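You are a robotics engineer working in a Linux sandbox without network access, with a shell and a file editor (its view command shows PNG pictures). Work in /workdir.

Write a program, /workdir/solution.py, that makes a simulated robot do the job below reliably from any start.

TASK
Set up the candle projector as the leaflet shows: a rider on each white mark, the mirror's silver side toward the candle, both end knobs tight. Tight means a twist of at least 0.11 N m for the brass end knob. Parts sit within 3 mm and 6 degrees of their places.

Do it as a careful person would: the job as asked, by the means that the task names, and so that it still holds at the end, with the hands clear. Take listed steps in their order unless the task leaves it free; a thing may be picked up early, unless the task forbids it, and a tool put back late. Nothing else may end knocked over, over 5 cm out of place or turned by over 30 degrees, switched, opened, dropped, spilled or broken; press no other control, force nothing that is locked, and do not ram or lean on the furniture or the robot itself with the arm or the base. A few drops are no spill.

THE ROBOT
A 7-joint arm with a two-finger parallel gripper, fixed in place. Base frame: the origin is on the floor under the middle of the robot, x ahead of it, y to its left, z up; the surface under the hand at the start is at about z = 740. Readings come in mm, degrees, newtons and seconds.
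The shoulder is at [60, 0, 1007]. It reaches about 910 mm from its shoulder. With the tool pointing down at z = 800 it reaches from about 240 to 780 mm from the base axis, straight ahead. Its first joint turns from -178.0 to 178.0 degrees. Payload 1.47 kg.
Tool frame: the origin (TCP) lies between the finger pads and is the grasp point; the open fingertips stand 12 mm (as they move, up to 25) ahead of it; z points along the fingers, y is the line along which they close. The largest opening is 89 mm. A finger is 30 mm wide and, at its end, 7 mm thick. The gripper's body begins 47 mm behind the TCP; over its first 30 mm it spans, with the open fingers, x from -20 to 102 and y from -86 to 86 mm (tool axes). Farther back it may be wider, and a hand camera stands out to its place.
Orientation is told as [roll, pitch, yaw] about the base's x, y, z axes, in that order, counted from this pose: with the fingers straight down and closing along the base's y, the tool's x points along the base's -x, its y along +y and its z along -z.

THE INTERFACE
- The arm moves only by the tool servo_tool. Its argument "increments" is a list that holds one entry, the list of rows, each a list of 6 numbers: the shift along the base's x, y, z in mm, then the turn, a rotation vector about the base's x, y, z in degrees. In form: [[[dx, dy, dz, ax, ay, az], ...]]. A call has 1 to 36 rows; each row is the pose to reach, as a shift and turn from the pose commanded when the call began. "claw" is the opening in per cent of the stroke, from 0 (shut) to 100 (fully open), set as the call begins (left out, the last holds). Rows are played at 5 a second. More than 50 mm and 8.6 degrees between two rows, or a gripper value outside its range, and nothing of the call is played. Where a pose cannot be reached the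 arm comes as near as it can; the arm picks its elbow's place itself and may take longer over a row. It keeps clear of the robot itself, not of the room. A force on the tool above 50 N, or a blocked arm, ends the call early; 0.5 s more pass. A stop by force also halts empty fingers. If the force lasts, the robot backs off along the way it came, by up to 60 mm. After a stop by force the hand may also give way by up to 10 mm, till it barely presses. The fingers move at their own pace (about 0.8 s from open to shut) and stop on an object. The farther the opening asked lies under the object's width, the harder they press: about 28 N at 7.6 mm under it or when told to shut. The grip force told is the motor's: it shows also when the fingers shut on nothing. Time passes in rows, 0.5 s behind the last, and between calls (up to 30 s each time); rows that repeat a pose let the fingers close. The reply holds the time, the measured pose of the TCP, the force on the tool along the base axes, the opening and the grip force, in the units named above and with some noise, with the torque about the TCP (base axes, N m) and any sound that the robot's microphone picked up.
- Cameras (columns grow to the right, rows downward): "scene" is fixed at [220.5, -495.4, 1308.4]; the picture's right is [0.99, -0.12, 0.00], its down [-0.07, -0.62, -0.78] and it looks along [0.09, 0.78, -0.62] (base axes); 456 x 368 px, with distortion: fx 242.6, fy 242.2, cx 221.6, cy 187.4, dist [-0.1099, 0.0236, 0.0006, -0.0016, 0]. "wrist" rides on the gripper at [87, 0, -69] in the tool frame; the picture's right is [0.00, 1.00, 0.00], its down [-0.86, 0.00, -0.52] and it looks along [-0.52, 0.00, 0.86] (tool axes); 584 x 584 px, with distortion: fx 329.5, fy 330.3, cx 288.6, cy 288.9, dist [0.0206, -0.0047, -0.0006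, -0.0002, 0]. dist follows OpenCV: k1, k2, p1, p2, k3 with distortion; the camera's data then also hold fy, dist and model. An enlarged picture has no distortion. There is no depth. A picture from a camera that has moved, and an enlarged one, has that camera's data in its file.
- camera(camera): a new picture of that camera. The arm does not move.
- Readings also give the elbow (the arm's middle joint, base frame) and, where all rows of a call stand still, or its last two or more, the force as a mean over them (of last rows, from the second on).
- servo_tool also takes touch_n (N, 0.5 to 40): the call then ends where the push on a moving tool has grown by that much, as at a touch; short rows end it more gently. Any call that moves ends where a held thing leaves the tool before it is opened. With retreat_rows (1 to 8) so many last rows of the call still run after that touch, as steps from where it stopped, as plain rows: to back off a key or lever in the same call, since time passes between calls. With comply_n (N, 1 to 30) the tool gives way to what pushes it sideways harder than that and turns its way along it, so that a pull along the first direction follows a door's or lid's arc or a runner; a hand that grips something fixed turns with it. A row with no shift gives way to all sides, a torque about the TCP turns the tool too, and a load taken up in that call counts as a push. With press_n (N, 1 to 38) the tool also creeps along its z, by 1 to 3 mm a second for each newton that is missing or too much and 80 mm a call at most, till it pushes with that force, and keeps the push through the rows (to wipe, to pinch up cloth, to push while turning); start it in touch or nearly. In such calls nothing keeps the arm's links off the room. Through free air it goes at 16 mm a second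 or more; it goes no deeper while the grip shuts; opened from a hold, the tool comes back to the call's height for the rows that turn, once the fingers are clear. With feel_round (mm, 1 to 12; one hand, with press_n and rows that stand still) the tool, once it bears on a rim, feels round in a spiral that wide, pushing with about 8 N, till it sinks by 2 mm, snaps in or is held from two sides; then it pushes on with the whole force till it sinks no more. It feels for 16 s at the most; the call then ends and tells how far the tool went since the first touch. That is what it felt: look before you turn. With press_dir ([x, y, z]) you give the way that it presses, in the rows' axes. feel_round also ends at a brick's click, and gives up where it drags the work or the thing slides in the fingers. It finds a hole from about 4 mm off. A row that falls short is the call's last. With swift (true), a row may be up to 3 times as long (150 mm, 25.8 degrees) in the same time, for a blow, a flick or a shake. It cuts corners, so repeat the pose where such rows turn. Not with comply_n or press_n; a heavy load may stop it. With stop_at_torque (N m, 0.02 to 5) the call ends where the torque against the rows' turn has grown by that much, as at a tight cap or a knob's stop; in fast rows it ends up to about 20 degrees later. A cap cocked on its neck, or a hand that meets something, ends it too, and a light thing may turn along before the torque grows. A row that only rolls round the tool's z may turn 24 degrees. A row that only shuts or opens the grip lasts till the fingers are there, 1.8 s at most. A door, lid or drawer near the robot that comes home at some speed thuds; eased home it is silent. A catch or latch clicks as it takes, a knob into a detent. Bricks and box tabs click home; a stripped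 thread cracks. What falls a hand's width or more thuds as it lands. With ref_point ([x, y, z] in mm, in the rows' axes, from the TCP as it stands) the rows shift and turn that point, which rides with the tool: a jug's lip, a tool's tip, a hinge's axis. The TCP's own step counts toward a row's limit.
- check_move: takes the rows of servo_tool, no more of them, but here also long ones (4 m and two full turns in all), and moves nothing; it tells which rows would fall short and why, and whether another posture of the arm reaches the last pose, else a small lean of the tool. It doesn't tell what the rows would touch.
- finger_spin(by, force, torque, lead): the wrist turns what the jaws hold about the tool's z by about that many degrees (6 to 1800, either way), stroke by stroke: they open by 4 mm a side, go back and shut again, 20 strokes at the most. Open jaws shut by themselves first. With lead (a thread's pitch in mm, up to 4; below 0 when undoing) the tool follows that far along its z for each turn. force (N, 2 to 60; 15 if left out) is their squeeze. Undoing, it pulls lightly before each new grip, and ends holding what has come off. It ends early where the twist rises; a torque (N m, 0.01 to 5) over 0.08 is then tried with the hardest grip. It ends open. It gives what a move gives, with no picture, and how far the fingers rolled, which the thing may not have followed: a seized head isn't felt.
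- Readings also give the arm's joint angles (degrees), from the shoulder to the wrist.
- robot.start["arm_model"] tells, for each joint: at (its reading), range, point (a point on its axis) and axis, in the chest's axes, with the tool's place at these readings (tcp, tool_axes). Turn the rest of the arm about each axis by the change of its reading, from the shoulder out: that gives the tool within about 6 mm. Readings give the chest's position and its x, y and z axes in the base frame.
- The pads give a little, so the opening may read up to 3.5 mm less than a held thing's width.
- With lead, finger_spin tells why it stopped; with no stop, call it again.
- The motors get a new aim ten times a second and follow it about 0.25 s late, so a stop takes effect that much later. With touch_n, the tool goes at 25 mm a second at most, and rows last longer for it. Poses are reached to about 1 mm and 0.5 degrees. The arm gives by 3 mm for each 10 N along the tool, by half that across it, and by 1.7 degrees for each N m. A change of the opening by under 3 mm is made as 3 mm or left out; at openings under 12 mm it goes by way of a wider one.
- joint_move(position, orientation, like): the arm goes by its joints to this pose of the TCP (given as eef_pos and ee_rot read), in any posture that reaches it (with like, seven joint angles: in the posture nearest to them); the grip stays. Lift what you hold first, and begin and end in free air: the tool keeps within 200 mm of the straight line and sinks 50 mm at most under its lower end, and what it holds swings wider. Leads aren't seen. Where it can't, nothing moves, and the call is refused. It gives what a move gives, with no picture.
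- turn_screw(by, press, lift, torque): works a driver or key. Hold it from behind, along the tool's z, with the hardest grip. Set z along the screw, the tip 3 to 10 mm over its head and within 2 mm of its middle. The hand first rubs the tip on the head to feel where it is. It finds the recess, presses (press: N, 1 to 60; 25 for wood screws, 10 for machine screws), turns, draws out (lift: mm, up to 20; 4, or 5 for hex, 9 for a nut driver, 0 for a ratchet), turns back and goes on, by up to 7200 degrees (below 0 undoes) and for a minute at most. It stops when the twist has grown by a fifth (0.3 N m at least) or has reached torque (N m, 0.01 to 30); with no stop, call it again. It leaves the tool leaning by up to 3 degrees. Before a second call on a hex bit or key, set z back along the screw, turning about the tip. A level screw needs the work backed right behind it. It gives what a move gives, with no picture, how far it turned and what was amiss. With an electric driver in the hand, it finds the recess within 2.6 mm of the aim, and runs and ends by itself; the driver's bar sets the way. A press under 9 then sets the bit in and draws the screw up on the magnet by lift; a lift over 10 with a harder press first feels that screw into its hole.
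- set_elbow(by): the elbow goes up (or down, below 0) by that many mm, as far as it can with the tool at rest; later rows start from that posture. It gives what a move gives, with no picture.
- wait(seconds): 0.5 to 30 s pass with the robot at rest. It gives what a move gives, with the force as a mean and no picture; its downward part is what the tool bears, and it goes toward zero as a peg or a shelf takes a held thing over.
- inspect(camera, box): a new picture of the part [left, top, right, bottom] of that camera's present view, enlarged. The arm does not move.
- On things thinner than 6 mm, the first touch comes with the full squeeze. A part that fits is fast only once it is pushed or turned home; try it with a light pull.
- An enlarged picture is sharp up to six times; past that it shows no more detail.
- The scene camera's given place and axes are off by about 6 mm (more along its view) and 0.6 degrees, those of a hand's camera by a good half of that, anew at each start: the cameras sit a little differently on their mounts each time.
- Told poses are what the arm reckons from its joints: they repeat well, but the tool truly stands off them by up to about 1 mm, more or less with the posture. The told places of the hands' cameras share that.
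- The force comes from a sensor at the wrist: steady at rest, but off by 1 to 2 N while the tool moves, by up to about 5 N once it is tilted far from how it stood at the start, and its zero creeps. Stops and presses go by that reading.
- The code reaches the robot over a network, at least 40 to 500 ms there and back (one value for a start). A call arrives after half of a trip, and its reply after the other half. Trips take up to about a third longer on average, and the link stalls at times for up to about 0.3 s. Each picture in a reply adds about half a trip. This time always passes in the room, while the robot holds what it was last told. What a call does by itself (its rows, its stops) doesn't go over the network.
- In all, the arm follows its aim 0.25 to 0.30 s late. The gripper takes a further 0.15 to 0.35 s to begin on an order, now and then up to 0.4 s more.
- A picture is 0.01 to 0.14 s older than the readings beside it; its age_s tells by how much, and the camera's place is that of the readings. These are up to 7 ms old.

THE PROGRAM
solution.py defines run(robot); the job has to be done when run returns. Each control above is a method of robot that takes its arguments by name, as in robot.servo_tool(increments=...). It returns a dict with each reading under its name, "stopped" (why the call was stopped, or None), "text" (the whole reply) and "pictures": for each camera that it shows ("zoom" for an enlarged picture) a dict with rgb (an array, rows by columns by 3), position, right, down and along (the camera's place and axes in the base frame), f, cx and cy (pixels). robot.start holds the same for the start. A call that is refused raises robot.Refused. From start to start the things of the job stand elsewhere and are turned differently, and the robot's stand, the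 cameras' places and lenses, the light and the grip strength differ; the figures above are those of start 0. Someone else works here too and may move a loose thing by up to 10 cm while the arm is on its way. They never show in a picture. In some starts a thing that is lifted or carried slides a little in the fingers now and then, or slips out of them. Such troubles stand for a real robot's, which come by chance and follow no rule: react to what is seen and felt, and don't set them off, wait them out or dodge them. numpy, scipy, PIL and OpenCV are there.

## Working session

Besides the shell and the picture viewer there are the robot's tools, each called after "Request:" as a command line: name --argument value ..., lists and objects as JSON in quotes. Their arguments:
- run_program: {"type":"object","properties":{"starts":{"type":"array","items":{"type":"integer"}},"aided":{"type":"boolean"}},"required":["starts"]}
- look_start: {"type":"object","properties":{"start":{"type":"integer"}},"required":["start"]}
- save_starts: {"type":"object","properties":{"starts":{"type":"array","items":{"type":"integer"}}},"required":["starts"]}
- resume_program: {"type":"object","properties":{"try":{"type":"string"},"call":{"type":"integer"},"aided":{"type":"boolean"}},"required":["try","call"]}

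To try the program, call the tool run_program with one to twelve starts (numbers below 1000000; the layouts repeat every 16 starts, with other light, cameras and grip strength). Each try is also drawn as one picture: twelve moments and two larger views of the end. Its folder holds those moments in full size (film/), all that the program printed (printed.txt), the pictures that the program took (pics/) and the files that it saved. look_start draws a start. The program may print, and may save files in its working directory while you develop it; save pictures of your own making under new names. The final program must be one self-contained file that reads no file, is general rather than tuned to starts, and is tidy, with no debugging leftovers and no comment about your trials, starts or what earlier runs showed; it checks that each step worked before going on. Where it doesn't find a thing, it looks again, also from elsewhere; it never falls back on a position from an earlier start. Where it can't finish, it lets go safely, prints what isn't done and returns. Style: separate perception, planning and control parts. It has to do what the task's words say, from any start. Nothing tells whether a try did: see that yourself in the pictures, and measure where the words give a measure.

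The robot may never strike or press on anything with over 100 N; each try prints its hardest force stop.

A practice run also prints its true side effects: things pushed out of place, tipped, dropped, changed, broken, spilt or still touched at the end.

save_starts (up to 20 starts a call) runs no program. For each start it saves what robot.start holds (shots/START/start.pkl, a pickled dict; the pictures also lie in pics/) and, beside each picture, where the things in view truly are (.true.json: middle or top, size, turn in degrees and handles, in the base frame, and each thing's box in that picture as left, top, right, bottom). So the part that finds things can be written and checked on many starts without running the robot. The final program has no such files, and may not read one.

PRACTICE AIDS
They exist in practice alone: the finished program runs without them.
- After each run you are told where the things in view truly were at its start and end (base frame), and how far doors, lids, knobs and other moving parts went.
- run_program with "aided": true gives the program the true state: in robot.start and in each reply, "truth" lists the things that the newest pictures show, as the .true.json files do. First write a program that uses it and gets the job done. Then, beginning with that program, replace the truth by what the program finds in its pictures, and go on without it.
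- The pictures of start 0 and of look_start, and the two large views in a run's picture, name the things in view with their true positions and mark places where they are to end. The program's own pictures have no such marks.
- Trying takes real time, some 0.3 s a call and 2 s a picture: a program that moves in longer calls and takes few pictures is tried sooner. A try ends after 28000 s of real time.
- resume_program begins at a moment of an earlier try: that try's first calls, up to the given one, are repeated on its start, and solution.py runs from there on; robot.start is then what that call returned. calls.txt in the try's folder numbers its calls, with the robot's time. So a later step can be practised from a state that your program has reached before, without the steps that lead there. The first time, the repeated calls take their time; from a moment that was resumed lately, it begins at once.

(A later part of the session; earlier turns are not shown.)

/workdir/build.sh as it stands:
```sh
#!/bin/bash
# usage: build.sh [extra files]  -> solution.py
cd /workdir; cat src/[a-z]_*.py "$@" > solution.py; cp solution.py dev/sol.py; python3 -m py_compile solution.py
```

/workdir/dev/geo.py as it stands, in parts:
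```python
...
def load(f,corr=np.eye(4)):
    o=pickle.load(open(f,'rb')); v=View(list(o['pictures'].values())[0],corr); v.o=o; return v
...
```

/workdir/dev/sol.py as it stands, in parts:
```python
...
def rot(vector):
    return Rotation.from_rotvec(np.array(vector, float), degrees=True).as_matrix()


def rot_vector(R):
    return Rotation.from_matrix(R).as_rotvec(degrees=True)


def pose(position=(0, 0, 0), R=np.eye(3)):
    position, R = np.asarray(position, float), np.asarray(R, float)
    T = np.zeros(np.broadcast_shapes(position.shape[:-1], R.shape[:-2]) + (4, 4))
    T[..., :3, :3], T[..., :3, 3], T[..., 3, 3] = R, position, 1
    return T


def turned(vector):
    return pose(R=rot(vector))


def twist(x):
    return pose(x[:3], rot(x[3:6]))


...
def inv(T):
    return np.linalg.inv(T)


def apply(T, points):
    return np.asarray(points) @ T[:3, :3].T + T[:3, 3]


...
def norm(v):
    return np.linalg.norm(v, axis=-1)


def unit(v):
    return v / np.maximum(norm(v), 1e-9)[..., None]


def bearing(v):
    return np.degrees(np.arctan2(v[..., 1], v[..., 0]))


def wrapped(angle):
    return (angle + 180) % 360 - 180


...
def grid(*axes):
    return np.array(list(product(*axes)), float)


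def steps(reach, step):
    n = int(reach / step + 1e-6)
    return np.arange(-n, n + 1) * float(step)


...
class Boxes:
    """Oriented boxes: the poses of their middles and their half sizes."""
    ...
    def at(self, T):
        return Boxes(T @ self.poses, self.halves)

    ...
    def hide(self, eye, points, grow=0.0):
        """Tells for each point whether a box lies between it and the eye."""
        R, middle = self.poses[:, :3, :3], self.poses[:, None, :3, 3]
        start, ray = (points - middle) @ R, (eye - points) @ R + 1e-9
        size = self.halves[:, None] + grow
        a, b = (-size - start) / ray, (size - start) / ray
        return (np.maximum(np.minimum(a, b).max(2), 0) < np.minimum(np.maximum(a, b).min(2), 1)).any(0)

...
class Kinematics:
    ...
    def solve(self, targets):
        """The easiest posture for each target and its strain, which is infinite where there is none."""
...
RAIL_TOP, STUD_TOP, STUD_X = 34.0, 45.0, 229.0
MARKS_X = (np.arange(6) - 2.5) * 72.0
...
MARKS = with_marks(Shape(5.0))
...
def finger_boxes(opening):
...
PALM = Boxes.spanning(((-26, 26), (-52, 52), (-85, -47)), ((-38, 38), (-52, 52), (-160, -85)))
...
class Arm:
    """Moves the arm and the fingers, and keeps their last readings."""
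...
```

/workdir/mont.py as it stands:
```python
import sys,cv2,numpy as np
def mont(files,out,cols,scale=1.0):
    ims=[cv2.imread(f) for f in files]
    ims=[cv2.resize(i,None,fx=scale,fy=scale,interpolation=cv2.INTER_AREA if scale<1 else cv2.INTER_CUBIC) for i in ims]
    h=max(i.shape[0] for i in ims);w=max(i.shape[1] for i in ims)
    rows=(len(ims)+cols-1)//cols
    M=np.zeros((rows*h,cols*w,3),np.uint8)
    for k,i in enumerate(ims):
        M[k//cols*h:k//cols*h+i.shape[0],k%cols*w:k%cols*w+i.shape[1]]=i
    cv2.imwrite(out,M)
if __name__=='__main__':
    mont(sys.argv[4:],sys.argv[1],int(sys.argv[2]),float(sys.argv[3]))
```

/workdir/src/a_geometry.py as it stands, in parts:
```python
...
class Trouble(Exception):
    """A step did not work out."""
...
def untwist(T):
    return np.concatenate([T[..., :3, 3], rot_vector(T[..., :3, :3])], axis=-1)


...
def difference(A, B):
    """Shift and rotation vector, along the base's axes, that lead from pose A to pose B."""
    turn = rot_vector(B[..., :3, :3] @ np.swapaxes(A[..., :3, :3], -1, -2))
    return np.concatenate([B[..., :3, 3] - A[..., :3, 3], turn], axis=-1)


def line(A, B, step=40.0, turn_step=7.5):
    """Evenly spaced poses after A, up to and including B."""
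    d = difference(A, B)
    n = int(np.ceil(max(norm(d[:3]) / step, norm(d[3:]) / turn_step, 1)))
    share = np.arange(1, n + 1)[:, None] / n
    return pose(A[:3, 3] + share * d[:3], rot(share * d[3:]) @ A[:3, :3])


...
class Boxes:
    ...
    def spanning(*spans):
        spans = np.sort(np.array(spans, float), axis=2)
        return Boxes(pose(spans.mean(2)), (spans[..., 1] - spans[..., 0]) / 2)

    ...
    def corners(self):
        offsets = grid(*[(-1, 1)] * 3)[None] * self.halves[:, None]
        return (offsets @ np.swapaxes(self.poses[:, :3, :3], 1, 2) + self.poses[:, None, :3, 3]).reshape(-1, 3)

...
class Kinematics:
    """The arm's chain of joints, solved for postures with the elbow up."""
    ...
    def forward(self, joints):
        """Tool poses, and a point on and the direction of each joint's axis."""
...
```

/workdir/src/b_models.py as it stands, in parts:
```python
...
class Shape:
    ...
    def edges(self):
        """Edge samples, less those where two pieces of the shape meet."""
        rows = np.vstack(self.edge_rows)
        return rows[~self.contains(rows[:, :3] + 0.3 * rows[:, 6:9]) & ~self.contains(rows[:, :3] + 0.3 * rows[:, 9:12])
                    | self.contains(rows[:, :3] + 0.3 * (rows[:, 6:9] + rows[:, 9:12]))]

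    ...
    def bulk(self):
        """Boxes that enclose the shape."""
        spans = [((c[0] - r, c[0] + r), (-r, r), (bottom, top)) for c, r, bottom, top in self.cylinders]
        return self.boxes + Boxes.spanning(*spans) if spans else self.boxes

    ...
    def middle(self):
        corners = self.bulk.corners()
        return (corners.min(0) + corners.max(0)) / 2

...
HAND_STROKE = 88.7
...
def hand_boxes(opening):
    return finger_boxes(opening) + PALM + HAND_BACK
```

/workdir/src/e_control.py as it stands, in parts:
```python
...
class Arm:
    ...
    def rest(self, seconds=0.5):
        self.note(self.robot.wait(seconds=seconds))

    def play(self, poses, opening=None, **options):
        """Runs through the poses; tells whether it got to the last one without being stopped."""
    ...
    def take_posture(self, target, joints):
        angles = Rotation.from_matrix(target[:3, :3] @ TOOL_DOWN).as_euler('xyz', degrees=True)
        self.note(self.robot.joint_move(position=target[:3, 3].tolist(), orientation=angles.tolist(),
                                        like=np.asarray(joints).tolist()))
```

```bash
cd /workdir; python3 mont.py tmp/m1.png 4 1.0 $(for i in 00 01 02 03 04 05 06 07 08 09 10 11 12 13 14 15; do echo tmp/s${i}_scene.png; done); python3 mont.py tmp/m2.png 4 0.8 $(for i in 00 01 02 03 04 05 06 07 08 09 10 11 12 13 14 15; do echo tmp/s${i}_wrist.png; done)
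python3 - <<'E'
import pickle,json
for s in range(16):
    st=pickle.load(open(f'shots/{s}/start.pkl','rb'))
    d=json.load(open(f'shots/{s}/pics/000_scene.true.json'))
    L=d if isinstance(d,list) else d.get('things',d)
    r=[t for t in L if t['name']=='optical rail'][0]
    print(s,st['eef_pos'],st['ee_rot'],st['joint angles'],'rail',r['centre'],r['yaw'], 'chest', st['chest position'])
E
```

```text
0 [302.6, 292.0, 1003.5] [0.0, 0.0, -0.1] [49.6, -18.7, 0.7, 129.8, 0.2, 68.9, -129.8] rail [608.0, 134.0, 762.0] -90.0 chest [0.1, 0.1, 1007.2]
1 [359.0, 318.2, 1032.6] [0.1, -0.1, -0.1] [45.5, -8.2, 1.2, 115.1, 0.2, 73.0, -133.3] rail [609.0, 248.0, 762.0] -90.0 chest [0.0, -0.2, 1007.0]
2 [423.9, 325.2, 1059.4] [0.0, 0.0, 0.0] [39.8, 1.6, 2.0, 99.9, 0.0, 78.5, -138.2] rail [461.0, 570.0, 762.0] 136.0 chest [0.0, -0.2, 1007.1]
3 [-15.1, 467.2, 1048.8] [0.0, 0.0, 0.0] [98.5, -1.3, 0.6, 104.9, 0.0, 76.3, -80.9] rail [361.0, 571.0, 762.0] -45.0 chest [-0.1, 0.1, 1006.9]
4 [205.6, 296.7, 1042.0] [0.0, 0.0, 0.0] [65.0, -29.1, -0.8, 131.8, -0.4, 77.3, -115.7] rail [629.0, 12.0, 762.0] -91.0 chest [-0.0, -0.1, 1007.0]
5 [433.2, -162.9, 1083.7] [0.0, 0.0, 0.0] [-44.0, -14.6, 17.7, 112.2, 4.4, 81.7, 152.4] rail [608.0, 121.0, 762.0] -92.0 chest [0.1, 0.1, 1007.0]
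6 [196.0, 322.7, 1077.8] [-0.1, 0.0, 0.0] [68.0, -24.9, -0.6, 122.8, -0.3, 82.2, -112.5] rail [361.0, 571.0, 762.0] -45.0 chest [-0.1, -0.1, 1007.1]
7 [414.8, 205.0, 1069.5] [0.0, 0.1, -0.1] [65.2, -15.8, -30.3, 114.0, -8.0, 79.9, -142.7] rail [598.0, 153.0, 762.0] -90.0 chest [-0.1, -0.1, 1006.9]
8 [364.4, 354.4, 1009.5] [0.0, 0.0, 0.0] [48.1, -1.9, 1.2, 112.1, 0.0, 69.8, -130.6] rail [609.0, 148.0, 762.0] -90.0 chest [-0.1, -0.1, 1006.9]
9 [434.3, 310.6, 1056.3] [0.0, 0.0, 0.0] [37.5, 1.3, 2.2, 100.7, 0.0, 78.0, -140.3] rail [609.0, 248.0, 762.0] -90.0 chest [-0.0, -0.0, 1007.2]
10 [-98.0, 456.8, 1026.9] [0.0, 0.0, 0.0] [108.8, 0.9, 0.3, 106.0, 0.0, 73.1, -70.9] rail [397.0, 606.0, 762.0] -45.0 chest [0.0, -0.1, 1007.1]
11 [223.0, 283.9, 1078.5] [0.0, 0.0, 0.0] [60.4, -29.3, -0.2, 126.0, -0.1, 83.4, -119.7] rail [609.0, 98.0, 762.0] -90.0 chest [-0.0, -0.0, 1007.0]
12 [391.3, -3.0, 1045.9] [0.0, 0.1, 0.0] [53.8, -40.5, -39.4, 129.6, -24.4, 84.5, -155.7] rail [658.0, 198.0, 762.0] -90.0 chest [0.0, -0.1, 1007.0]
13 [382.5, 170.0, 1101.2] [0.0, 0.0, -0.1] [66.3, -25.7, -29.4, 115.9, -12.3, 86.9, -139.8] rail [609.0, 98.0, 762.0] -90.0 chest [0.1, -0.0, 1007.0]
14 [122.7, 383.9, 1095.5] [-0.1, -0.1, 0.1] [80.4, -17.0, 0.3, 113.2, 0.0, 83.9, -99.4] rail [394.0, 597.0, 762.0] -46.0 chest [0.1, 0.1, 1006.9]
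15 [412.6, 339.2, 1061.5] [0.0, 0.0, -0.1] [43.0, 1.9, 0.9, 99.2, 0.0, 78.9, -135.9] rail [651.0, 151.0, 762.0] -89.0 chest [0.0, -0.0, 1007.0]
```

View /workdir/tmp/m1.png

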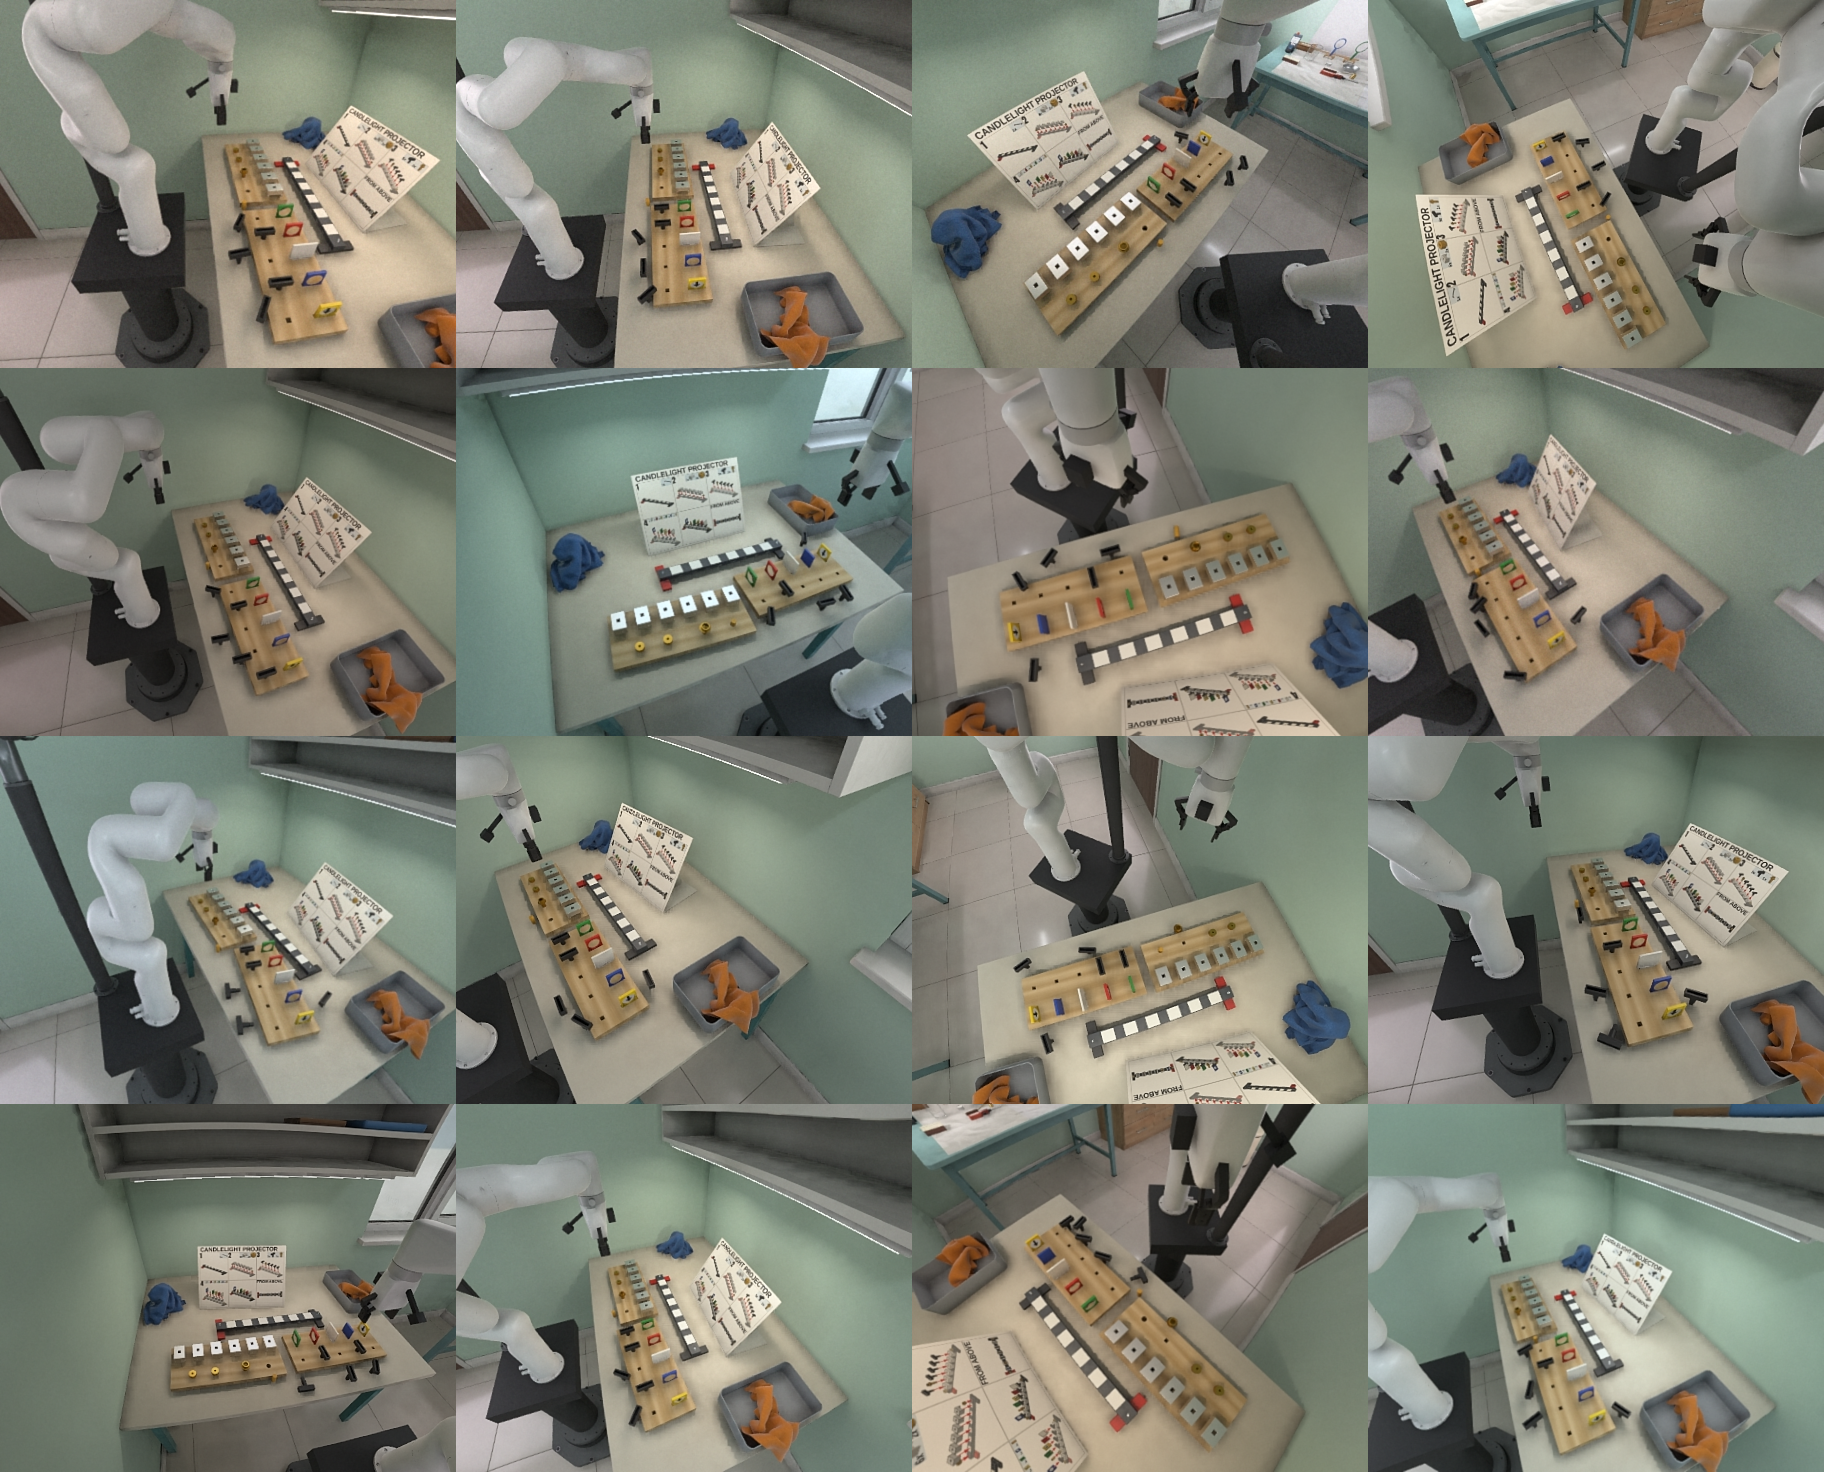

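View /workdir/tmp/m2.png

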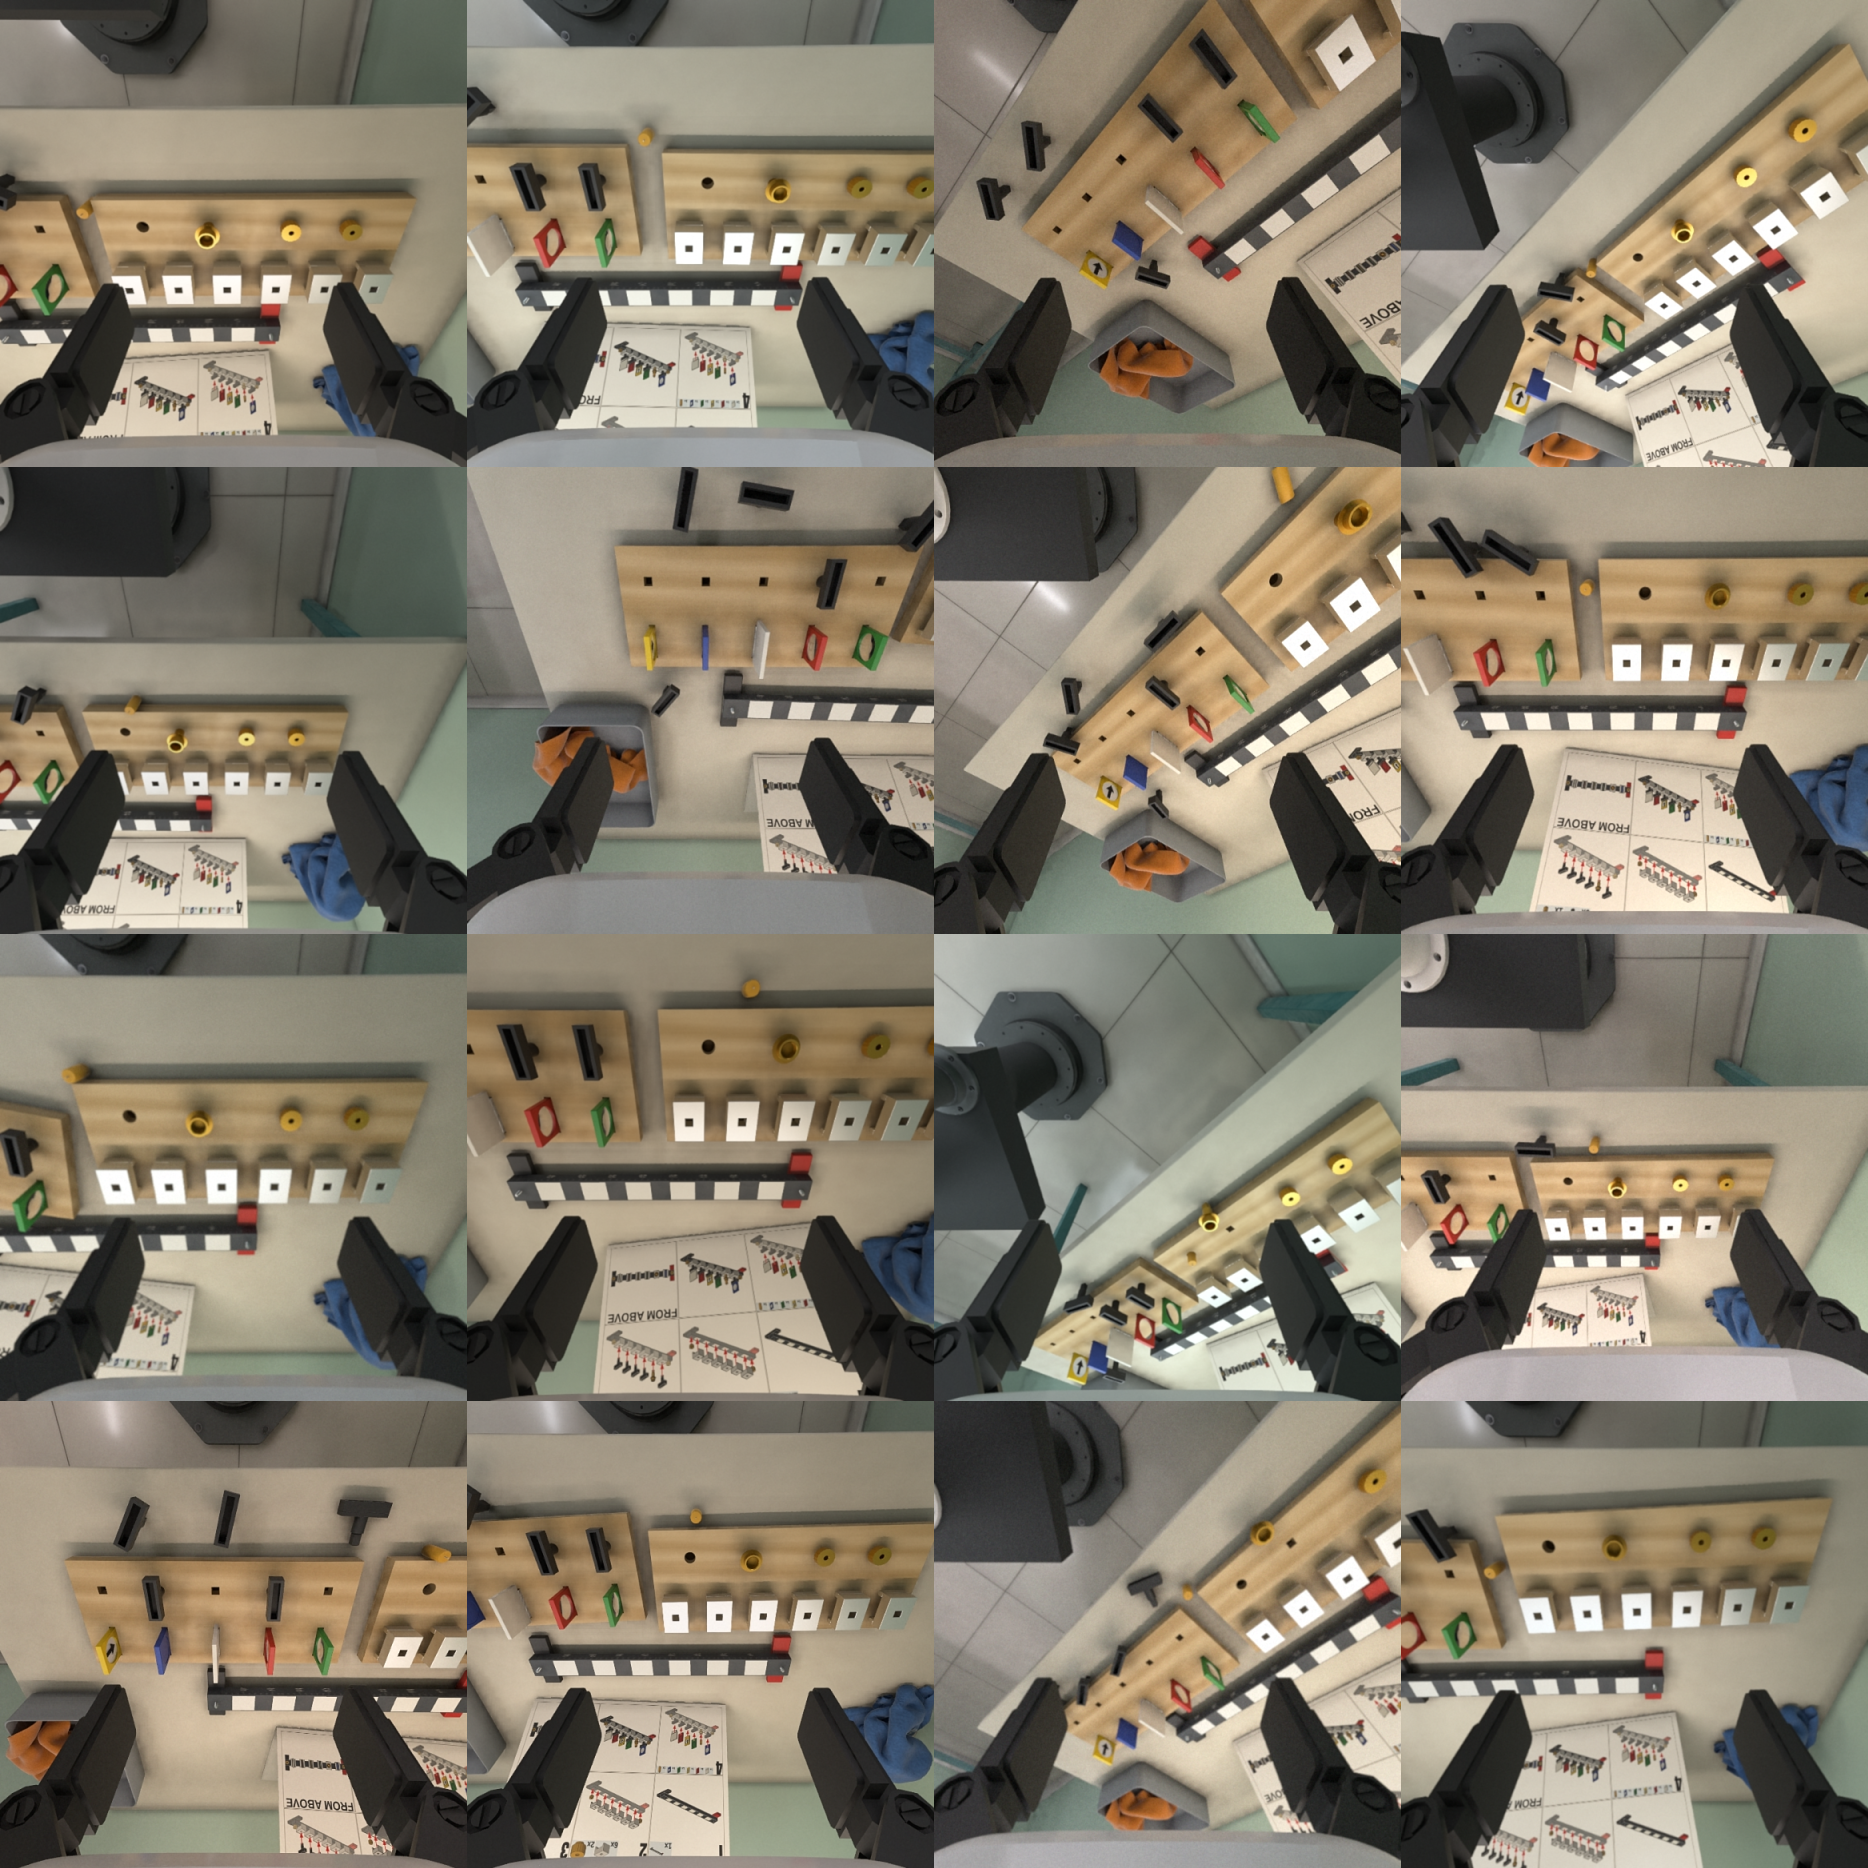

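```bash
cd /workdir; python3 - <<'E'
import pickle,numpy as np
st=pickle.load(open('shots/5/start.pkl','rb'))
print(st.keys())
for k,p in st['pictures'].items():
    print(k,{a:(b if a!='rgb' else b.shape) for a,b in p.items()})
o=pickle.load(open('runs/007_start0/cup0.pkl','rb'))
for k,p in o['pictures'].items():
    print(k,{a:(b if a!='rgb' else b.shape) for a,b in p.items()})
print(o.keys())
E
grep -n inspect runs/007_start0/calls.txt | head -5; cat tmp/ex.py | head -60; ls runs/011_start0
```

```text
dict_keys(['stopped', 'text', 'time', 'eef_pos', 'ee_rot', 'wrist_force', 'wrist_torque', 'grip_width', 'gripper_force', 'joint angles', 'elbow', 'chest position', 'chest axes', 'pictures', 'arm_model'])
scene {'position': array([  53.8,  498.6, 1467.8]), 'right': array([-0.3519, -0.936 ,  0.    ]), 'down': array([-0.6784,  0.255 , -0.689 ]), 'along': array([ 0.6449, -0.2424, -0.7248]), 'f': 264.2, 'cx': 221.6, 'cy': 187.4, 'fy': 263.8, 'dist': array([-0.1099,  0.0236,  0.0006, -0.0016,  0.    ]), 'model': 'radial', 'age_s': 0.102, 'rgb': (368, 456, 3)}
wrist {'position': array([ 348.4, -162.9, 1152.5]), 'right': array([ 0.0015,  1.    , -0.    ]), 'down': array([ 0.857 , -0.0014,  0.5154]), 'along': array([ 5.154e-01, -8.000e-04, -8.570e-01]), 'f': 329.5, 'cx': 288.6, 'cy': 288.9, 'fy': 330.3, 'dist': array([ 0.0206, -0.0047, -0.0006, -0.0002,  0.    ]), 'model': 'radial', 'age_s': 0.016, 'rgb': (584, 584, 3)}
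zoom {'position': array([ 317.8,  278.1, 1043.5]), 'right': array([ 0.1707,  0.9854, -0.0013]), 'down': array([ 0.9466, -0.1636,  0.2776]), 'along': array([ 0.2733, -0.0486, -0.9607]), 'f': 2028.0, 'cx': 310.9, 'cy': 297.4, 'age_s': 0.017, 'rgb': (584, 584, 3)}
dict_keys(['stopped', 'text', '6.15 times; it has an f, cx and cy of its own', 'pictures', 'cmd', 'state'])
7:7 7.0 s inspect
14:14 12.2 s inspect
20:20 17.4 s inspect
26:26 24.2 s inspect
32:32 30.6 s inspect
np.set_printoptions(suppress=True,precision=2,linewidth=170)
def show(tag,a,T=None):
    extra=[l for l in a.text.split('\n') if not l.startswith(('time','eef','ee_rot','wrist_','grip','joint','elbow','chest','mean'))]
    print(tag,a.text.split('\n')[0],a.pose[:3,3] if T is None else difference(T,a.pose),'F',a.force,'T',a.torque,'w',a.opening,a.stopped,extra)
def down(p,yaw,pitch=0): return pose(p,rot(Z*yaw)@rot(Y*pitch)@TOOL_DOWN)
def run(robot):
    a=Arm(robot); K=Kinematics(robot.start)
    for T in (down([480,200,920],-90),down([608,-95,900],-180),down([350,-250,900],-270),down([400,0,900],-90,70),down([500,300,900],-90,-60),down([560,100,900],-180,60),down([608,0,900],-90)):
        q,s=K.solve(T[None]); print('plan',q[0],s)
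        if np.isinf(s[0]): continue
        try: a.take_posture(T,q[0])
        except robot.Refused as e: print(e); continue
        show('jm',a,T); print(a.joints, difference(K.forward(a.joints[None])[0][0],a.pose)); a.rest(); show('   ',a,T)
    T=a.pose.copy(); C=T.copy()
    def step(d,n=1):
        nonlocal C
        a.note(robot.servo_tool(increments=[[list(np.r_[d,0,0,0]*(k+1.)/n) for k in range(n)]])); C=shifted(C,d); e0=difference(C,a.pose); a.rest(); print(d,e0,difference(C,a.pose))
    for d in [[0,0,0]]*3+[[0,0,-3]]*4+[[0,0,3]]*3+[[.4,0,0]]*5+[[-.4,0,0]]*5+[[0,.4,0]]*5+[[0,-.4,0]]*5+[[0,0,-3]]*4: step(d)
calls.txt
film
film.png
pics
printed.txt
solution.py
```

```bash
cd /workdir; cat > src/c_perception.py <<'E'


# ======================================================================================
# Perception
# ======================================================================================

def camera_pose(picture):
    axes = np.array([picture['right'], picture['down'], picture['along']]).T
    return pose(picture['position'], rot(rot_vector(axes)))


def sample(image, pixels):
    """Reads the image at a table of pixel positions; outside the image it gives 0."""
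    return cv2.remap(image, np.ascontiguousarray(pixels, np.float32), None, cv2.INTER_LINEAR)


@dataclass
class Match:
    """Model edge points, and how far along their normals the nearest edges in the pictures lie."""
    points: np.ndarray
    normals: np.ndarray
    gaps: np.ndarray
    strengths: np.ndarray
    errors: np.ndarray

    @staticmethod
    def joined(matches):
        return Match(*[np.concatenate(column) for column in zip(*[vars(m).values() for m in matches])])

    def slopes(self, frame):
        """How the gaps close under a shift and turn of the points in the given frame."""
        R = frame[:3, :3]
        return np.hstack([self.normals @ R, np.radians(np.cross(self.points - frame[:3, 3], self.normals)) @ R])

    def support(self):
        """The share of the points that lie on an edge."""
        return float(np.sum(self.strengths * (abs(self.gaps) < 1.3 * self.errors)) / max(len(self.gaps), 20))


class View:
    """A picture, the place of its camera, and the hand that may stand in front of it."""

    def __init__(self, picture, place, tool=None, opening=0.0):
        self.rgb, self.place, self.tool = picture['rgb'], place, tool
        self.focus = np.array([picture['f'], picture.get('fy', picture['f'])])
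        self.centre = np.array([picture['cx'], picture['cy']])
        self.distortion = np.array(picture.get('dist', np.zeros(5)))
        self.size = np.array(self.rgb.shape[1::-1])
        self.hand = Boxes() if tool is None else (finger_boxes(opening) + PALM).at(tool)

    @property
    def eye(self):
        return self.place[:3, 3]

    @cached_property
    def smooth(self):
        return cv2.GaussianBlur(self.rgb.astype(np.float32), (0, 0), 0.9)

    @cached_property
    def gradients(self):
        return [cv2.Scharr(self.smooth, cv2.CV_32F, *way) / 32 for way in ((1, 0), (0, 1))]

    @cached_property
    def grain(self):
        """The size of a gradient that is mere noise."""
        return max(float(np.percentile(np.hypot(*[norm(g[::4, ::4]) for g in self.gradients]), 35)), 0.35)

    def project(self, points):
        local = (points - self.eye) @ self.place[:3, :3]
        x, y = np.moveaxis(local[..., :2] / np.maximum(local[..., 2:], 1e-3), -1, 0)
        k1, k2, p1, p2, k3 = self.distortion
        r = np.minimum(x * x + y * y, 2.5)
        gain = 1 + r * (k1 + r * (k2 + r * k3))
        x, y = np.clip(x, -9, 9), np.clip(y, -9, 9)
        bent = np.stack([x * gain + 2 * p1 * x * y + p2 * (r + 2 * x * x),
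                         y * gain + 2 * p2 * x * y + p1 * (r + 2 * y * y)], axis=-1)
        return bent * self.focus + self.centre

    def frames(self, points, margin=4.0):
        pixels = self.project(points)
        return ((pixels > margin) & (pixels < self.size - 1 - margin)).all(-1)

    def sees(self, points, blockers=Boxes(), grow=0.5):
        seen = self.frames(points)
        seen[seen] = ~(self.hand.hide(self.eye, points[seen], grow) | blockers.hide(self.eye, points[seen], -0.5))
        return seen

    def contour(self, shape, T, blockers=Boxes()):
        points, tangents, shades, outward = shape.contour(apply(inv(T), self.eye))
        points, R = apply(T, points), T[:3, :3]
        seen = self.sees(points, blockers)
        return points[seen], tangents[seen] @ R.T, shades[seen], outward[seen] @ R.T

    def match(self, shape, T, reach, blockers=Boxes()):
        """Looks for edges within reach of the shape's contour."""
        points, tangents, shades, _ = self.contour(shape, T, blockers)
        if not len(points):
            return Match(points, points, shades, shades, shades)
        normals = unit(np.cross(self.eye - points, tangents))
        pixels = self.project(points)
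        along = unit(self.project(points + 0.1 * tangents) - pixels)
        across = along[:, ::-1] * (1, -1)
        scale = np.sum((self.project(points + 0.1 * normals) - pixels) * across, 1) / 0.1
        span = max(reach * np.median(scale), 2.0)
        offsets = steps(span + 1.5, 0.5)
        spots = pixels[:, None] + offsets[:, None] * across[:, None]
        gx, gy = [sum(sample(g, spots + k * along[:, None]) for k in (-1.5, 0, 1.5)) / 3 for g in self.gradients]
        rise, stray = [gx * d[:, None, :1] + gy * d[:, None, 1:] for d in (across, along)]
        height = norm(rise)
        clean = np.maximum(height - norm(stray) - self.grain, 0) * (rise.sum(2) * shades[:, None] >= 0)
        peaks = (height[:, 1:-1] >= height[:, :-2]) & (height[:, 1:-1] >= height[:, 2:])
        merit = peaks * np.sqrt(clean[:, 1:-1]) * np.exp(-1.2 * (offsets[1:-1] / span) ** 2)
        n, k = np.arange(len(points)), merit.argmax(1) + 1
        before, top, after = height[n, k - 1], height[n, k], height[n, k + 1]
        offset = offsets[k] + 0.25 * np.clip((before - after) / np.minimum(before - 2 * top + after, -1e-6), -1, 1)
        strengths = np.minimum(clean[n, k] / (2.5 * self.grain), 1) * (merit[n, k - 1] > 0)
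        return Match(points, normals, offset / scale, strengths, 0.3 + 0.6 / scale)

    def plan(self, image, xs, ys, height):
        """The image laid out on a level plane, rows along x, and where the plane is in view."""
        points = np.stack(np.broadcast_arrays(xs[:, None], ys, height), axis=-1)
        return sample(image, self.project(points)), self.sees(points.reshape(-1, 3), grow=4.0).reshape(points.shape[:2])


def robust_step(slopes, match, reach, state, slack):
    """The change of state that closes most gaps, held back by a prior of the given width."""
    step = np.zeros(len(state))
    for _ in range(4):
        misses = (match.gaps - slopes @ step) / np.maximum(match.errors, reach / 2)
        weights = match.strengths / match.errors ** 2 / (1 + 2 * misses ** 2) ** 2 / 4
        information = slopes.T @ (slopes * weights[:, None]) + np.diag(1 / slack ** 2)
        step = np.linalg.solve(information, slopes.T @ (weights * match.gaps) - state / slack ** 2)
    return step


def narrowing(reach):
    return np.append(np.geomspace(reach, 0.8, 5), 0.8)


def fit(shape, T, views, slack, reach=3.0, blockers=Boxes(), axes=np.eye(3)):
    """Refines a pose on the edges in the views; slack is how far it may shift and turn along the axes."""
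    frame, state = pose(apply(T, shape.middle), axes), np.zeros(6)
    for span in narrowing(reach):
        now = frame @ twist(state) @ inv(frame) @ T
        match = Match.joined([view.match(shape, now, span, blockers) for view in views])
        step = robust_step(match.slopes(frame), match, span, state, np.array(slack, float))
        state = state + step
    return frame @ twist(state) @ inv(frame) @ T, match.support()


def calibrate(views, mount, rail, reach):
    """Fits the hand camera's mount and the rail's pose together to the rail's marks in several views."""
    frame, state = pose(apply(rail, MARKS.middle)), np.zeros(12)
    slack = np.array([6, 6, 6, 1, 1, 1, 20, 20, 2 if len(views) < 3 else 10, 0.2, 0.2, 3])
    for span in narrowing(reach):
        now = frame @ twist(state[6:]) @ inv(frame) @ rail
        matches = [view.match(MARKS, now, span) for view in views]
        slopes = np.vstack([np.hstack([-m.slopes(view.place), m.slopes(frame)]) for view, m in zip(views, matches)])
        match = Match.joined(matches)
        state = state + robust_step(slopes, match, span, state, slack)
        for view in views:
            view.place = view.tool @ mount @ twist(state[:6])
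    return mount @ twist(state[:6]), frame @ twist(state[6:]) @ inv(frame) @ rail, match.support()


def spot_rail(view, table, around=np.zeros(3), reach=900.0, cell=4.0):
    """Finds the row of six white marks on a dark beam; the red foot tells which way it lies."""
    xs, ys = around[0] + steps(reach, cell), around[1] + steps(reach, cell)
    colours, seen = view.plan(view.smooth, xs, ys, table + RAIL_TOP)
    light = cv2.blur(np.log(colours.min(2) + 10), (3, 3))
    light = np.where(seen, light, np.nan).astype(np.float32)
    marks = grid(MARKS_X, (-10, 10))
    gaps = grid(np.append(MARKS_X - 36, MARKS_X[-1] + 36), (-10, 10))
    border = int(230 / cell)
    padded, n = np.pad(light, border, constant_values=np.nan), len(xs)
    best = (0.0, None)
    for yaw in np.arange(0, 180, 1.5):
        R = rot(Z * yaw)
        bright, dark = [np.array([padded[i:i + n, j:j + n] for i, j in
                                  np.rint(spots @ R[:2, :2].T / cell).astype(int) + border]) for spots in (marks, gaps)]
        score = np.nan_to_num(bright.min(0) - dark.max(0) + 0.3 * (bright.mean(0) - dark.mean(0)))
        i, j = np.unravel_index(score.argmax(), score.shape)
        if score[i, j] > best[0]:
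            best = (score[i, j], pose((xs[i], ys[j], table), R))
    if best[0] < 0.45:
        return None
    rail, _ = fit(MARKS, best[1], [view], (20, 20, 0.1, 0.1, 0.1, 4), reach=10)
    feet = [apply(rail, grid((x - 8, x, x + 8), (-46, -38, 38, 46), (14,))) for x in (-STUD_X, STUD_X)]
    redness = [np.mean(colour[..., 0] - colour[..., 1]) for colour in
               (sample(view.smooth, view.project(foot)[None]) for foot in feet)]
    if abs(redness[0] - redness[1]) < 10:
        return None
    return rail if redness[0] > redness[1] else rail @ turned(Z * 180)
E
./build.sh; cat > dev/t1.py <<'E'
import sys,pickle,json,time
sys.path.insert(0,'/workdir/dev')
from sol import *
np.set_printoptions(suppress=True,precision=2,linewidth=170)
for s in range(16):
    st=pickle.load(open(f'/workdir/shots/{s}/start.pkl','rb'))
    d=json.load(open(f'/workdir/shots/{s}/pics/000_scene.true.json')); L=d if isinstance(d,list) else d.get('things',d)
    r=[t for t in L if t['name']=='optical rail'][0]
    out=[]
    for cam in ('scene','wrist'):
        p=st['pictures'][cam]; a=Arm(type('R',(),{'start':st}))
        v=View(p,camera_pose(p),a.pose if cam=='wrist' else None,88.7); t=time.time()
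        T=spot_rail(v,740)
        out.append(None if T is None else (np.r_[T[:2,3]-r['centre'][:2],wrapped(bearing(T[:3,0])-r['yaw']),v.match(MARKS,T,1).support(),v.grain,time.time()-t]))
    print(s,*out)
E
export OMP_NUM_THREADS=1 OPENBLAS_NUM_THREADS=1; python3 dev/t1.py
```

```text
Traceback (most recent call last):
  File "/workdir/dev/t1.py", line 13, in <module>
    T=spot_rail(v,740)
  File "/workdir/dev/sol.py", line 627, in spot_rail
    rail, _ = fit(MARKS, best[1], [view], (20, 20, 0.1, 0.1, 0.1, 4), reach=10)
              ~~~^^^^^^^^^^^^^^^^^^^^^^^^^^^^^^^^^^^^^^^^^^^^^^^^^^^^^^^^^^^^^^
  File "/workdir/dev/sol.py", line 582, in fit
    frame, state = pose(apply(T, shape.middle), axes), np.zeros(6)
                                 ^^^^^^^^^^^^
  File "/workdir/dev/sol.py", line 313, in middle
    return (corners.min(0) + corners.max(0)) / 2
            ~~~~~~~~~~~^^^
ValueError: zero-size array to reduction operation minimum which has no identity
```

```bash
cd /workdir; python3 - <<'E'
import re
p='src/b_models.py'; s=open(p).read()
s=s.replace("""        corners = self.bulk.corners()
        return (corners.min(0) + corners.max(0)) / 2""","""        return (self.edges[:, :3].min(0) + self.edges[:, :3].max(0)) / 2""")
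open(p,'w').write(s)
E
./build.sh; export OMP_NUM_THREADS=1 OPENBLAS_NUM_THREADS=1; python3 dev/t1.py
```

```text
0 [ -9.58 -16.97  -0.32   0.88   1.68   1.17] None
1 [12.5  19.7  -0.48  0.88  1.66  1.13] None
2 [-15.29  -8.46  -0.13   0.69   1.62   1.13] None
3 [-9.44 -0.67  0.23  0.96  1.26  1.12] None
4 [ 2.94 -7.86 -0.29  0.92  1.03  1.12] None
5 [-2.3  -5.3   0.37  0.89  1.3   1.13] None
6 [-0.07  4.31  0.04  0.97  0.97  1.14] None
7 [ 3.17 17.42 -0.31  0.87  1.46  1.15] [-6.17 -2.81 -0.14  1.    1.54  1.21]
8 [-13.65  -7.7    0.28   0.87   1.3    1.15] None
9 [-3.48 12.29  0.46  0.9   0.95  1.15] [-1.44 -1.19  0.26  0.96  0.91  1.08]
10 [ 6.76 -0.4  -0.32  1.    1.09  0.94] None
11 [-10.32  -7.1   -0.12   0.91   0.99   0.94] None
12 [ 9.36 -5.72 -0.06  0.87  0.91  1.02] None
13 [-5.98  6.22  0.08  0.89  1.08  1.18] None
14 [0.69 3.02 0.95 0.98 1.27 1.23] None
15 [-14.08 -11.23   1.06   0.91   1.05   1.2 ] None
```

```bash
cd /workdir; cat > src/d_planning.py <<'E'


# ======================================================================================
# Planning
# ======================================================================================

def leaning(heading, tilt):
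    """Tool axes with the camera on the heading's side and the fingers tilted toward that side."""
    return rot(np.multiply.outer(heading, Z)) @ rot(np.multiply.outer(-np.asarray(tilt), Y)) @ np.diag([1.0, -1, -1])


def lowest(body, poses):
    return (poses[..., 2, :3] @ body.corners().T).min(-1) + poses[..., 2, 3]


def raised(body, poses, floor):
    """The poses moved straight up until the body is above the floor."""
    return pose(np.multiply.outer(np.maximum(floor - lowest(body, poses), 0), Z)) @ poses


class Planner:
    SIGHT = unit(np.array([0, -0.25, 1]))

    def __init__(self, kinematics, scene):
        self.kinematics, self.scene = kinematics, scene

    def vantage(self, joints, point, distance, heading=None, tilt=16.0):
        """A tool pose, and its posture, from which the hand's camera has the point in full view."""
        headings, tilts = grid(np.arange(0, 360, 15) + (heading or 0), tilt + steps(30, 10)).T
        R, mount = leaning(headings, tilts), self.scene.mount
        poses = pose(point - R @ (mount[:3, 3] + distance * mount[:3, :3] @ self.SIGHT), R)
        poses = raised(hand_boxes(HAND_STROKE), poses, self.scene.ceiling() + 10)
        postures, cost = self.kinematics.solve(poses)
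        cost += 10.0 * (hand_boxes(HAND_STROKE).gaps(poses, self.scene.obstacles()) < 10)
        cost += ((tilts - tilt) / 20) ** 2 + abs(postures - joints).max(1) / 300
        if heading is not None:
            cost += (wrapped(headings - heading) / 30) ** 2
        k = cost.argmin()
        if cost[k] >= 10:
            raise Trouble('no place to look from')
        return poses[k], postures[k]

    def route(self, start, joints, goal, posture, body):
        """Up, across above everything, and down again, turning the way that the joints allow."""
        count = int(max(norm(goal[:3, 3] - start[:3, 3]) / 40, abs(posture - joints).max() / 6, 1)) + 1
        share = np.linspace(0, 1, count + 1)[:, None]
        turns = self.kinematics.forward(joints + share * (posture - joints))[0][:, :3, :3]
        ends = [rot_vector(T[:3, :3] @ R.T) for T, R in ((start, turns[0]), (goal, turns[-1]))]
        turns = rot((1 - share) * ends[0] + share * ends[1]) @ turns
        across = pose((1 - share) * start[:3, 3] + share * goal[:3, 3], turns)
        stops = [start, *raised(body, across, self.scene.ceiling(body, across)), goal]
        return np.concatenate([line(a, b) for a, b in zip(stops, stops[1:]) if norm(difference(a, b)) > 0.01] or [[goal]])
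E
cat > tmp/ex.py <<'E'
import pickle
np.set_printoptions(suppress=True,precision=2,linewidth=170)
class Scene:
    def __init__(s,mount,table): s.mount,s.table=mount,table; s.rail=None
    def ceiling(s,*a): return s.table+110
    def obstacles(s): return Boxes.spanning(((-1500,1500),(-1500,1500),(700,s.table)))
def run(robot):
    a=Arm(robot); K=Kinematics(robot.start)
    sc=Scene(inv(a.pose)@camera_pose(robot.start['pictures']['wrist']),740.); P=Planner(K,sc)
    p=robot.start['pictures']['scene']; rail=spot_rail(View(p,camera_pose(p)),740)
    log=[]
    def look(tag,point,dist,heading=None,tilt=16,first=False,box=None):
        T,q=P.vantage(a.joints,point,dist,heading,tilt)
        if first: a.take_posture(T,q)
        else: ok=a.play(P.route(a.pose,a.joints,T,q,hand_boxes(HAND_STROKE)))
        a.rest()
        pic=robot.camera(camera='wrist')['pictures']['wrist'] if box is None else robot.inspect(camera='wrist',box=box)['pictures']['zoom']
        log.append((tag,pic,a.pose,a.opening))
        print(tag,norm(difference(T,a.pose)).round(1),(a.joints-q).round(0),file=F)
        return View(pic,a.pose@sc.mount,a.pose,a.opening)
    F=open('log.txt','w')
    out=bearing(rail[:3,1]*np.sign(rail[:3,1]@(rail[:3,3]-K.shoulder)))
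    mid=apply(rail,[0,0,RAIL_TOP])
    v=look('first',mid,330,out,20,True); r2=spot_rail(v,740,rail[:3,3],300)
    rail=r2; views=[v]
    near=apply(rail,[np.clip(apply(inv(rail),K.shoulder)[0],-100,100),0,RAIL_TOP])
    for h,t in ((90,30),(90,0),(90,-20),(-90,-20),(-90,0),(-90,30)):
        views.append(look('cal',near,220,out+h,t))
        sc.mount,rail,sup=calibrate(views,sc.mount,rail,14 if len(views)<6 else 4)
        print(untwist(inv(inv(pose(robot.start['eef_pos'],Arm(robot).pose[:3,:3]))@camera_pose(robot.start['pictures']['wrist']))@sc.mount),untwist(rail),sup,file=F)
    print(untwist(rail),sup)
    V=rot(Z*out); base=pose(rail[:3,3],V)
    look('leaflet',apply(base,[180,0,100]),330,out+180,-15)
    for k,vv in enumerate((-90,-270)):
        for u in (-450,-225,0,225,450)[::1 if k==0 else -1]:
            try: look('survey',apply(base,[vv,u,24]),300)
            except Trouble as e: print('no view',u,vv)
    pickle.dump(dict(log=log,mount=sc.mount,rail=rail),open('data.pkl','wb')); F.close()
E
./build.sh tmp/ex.py
```

```text
(no output)
```

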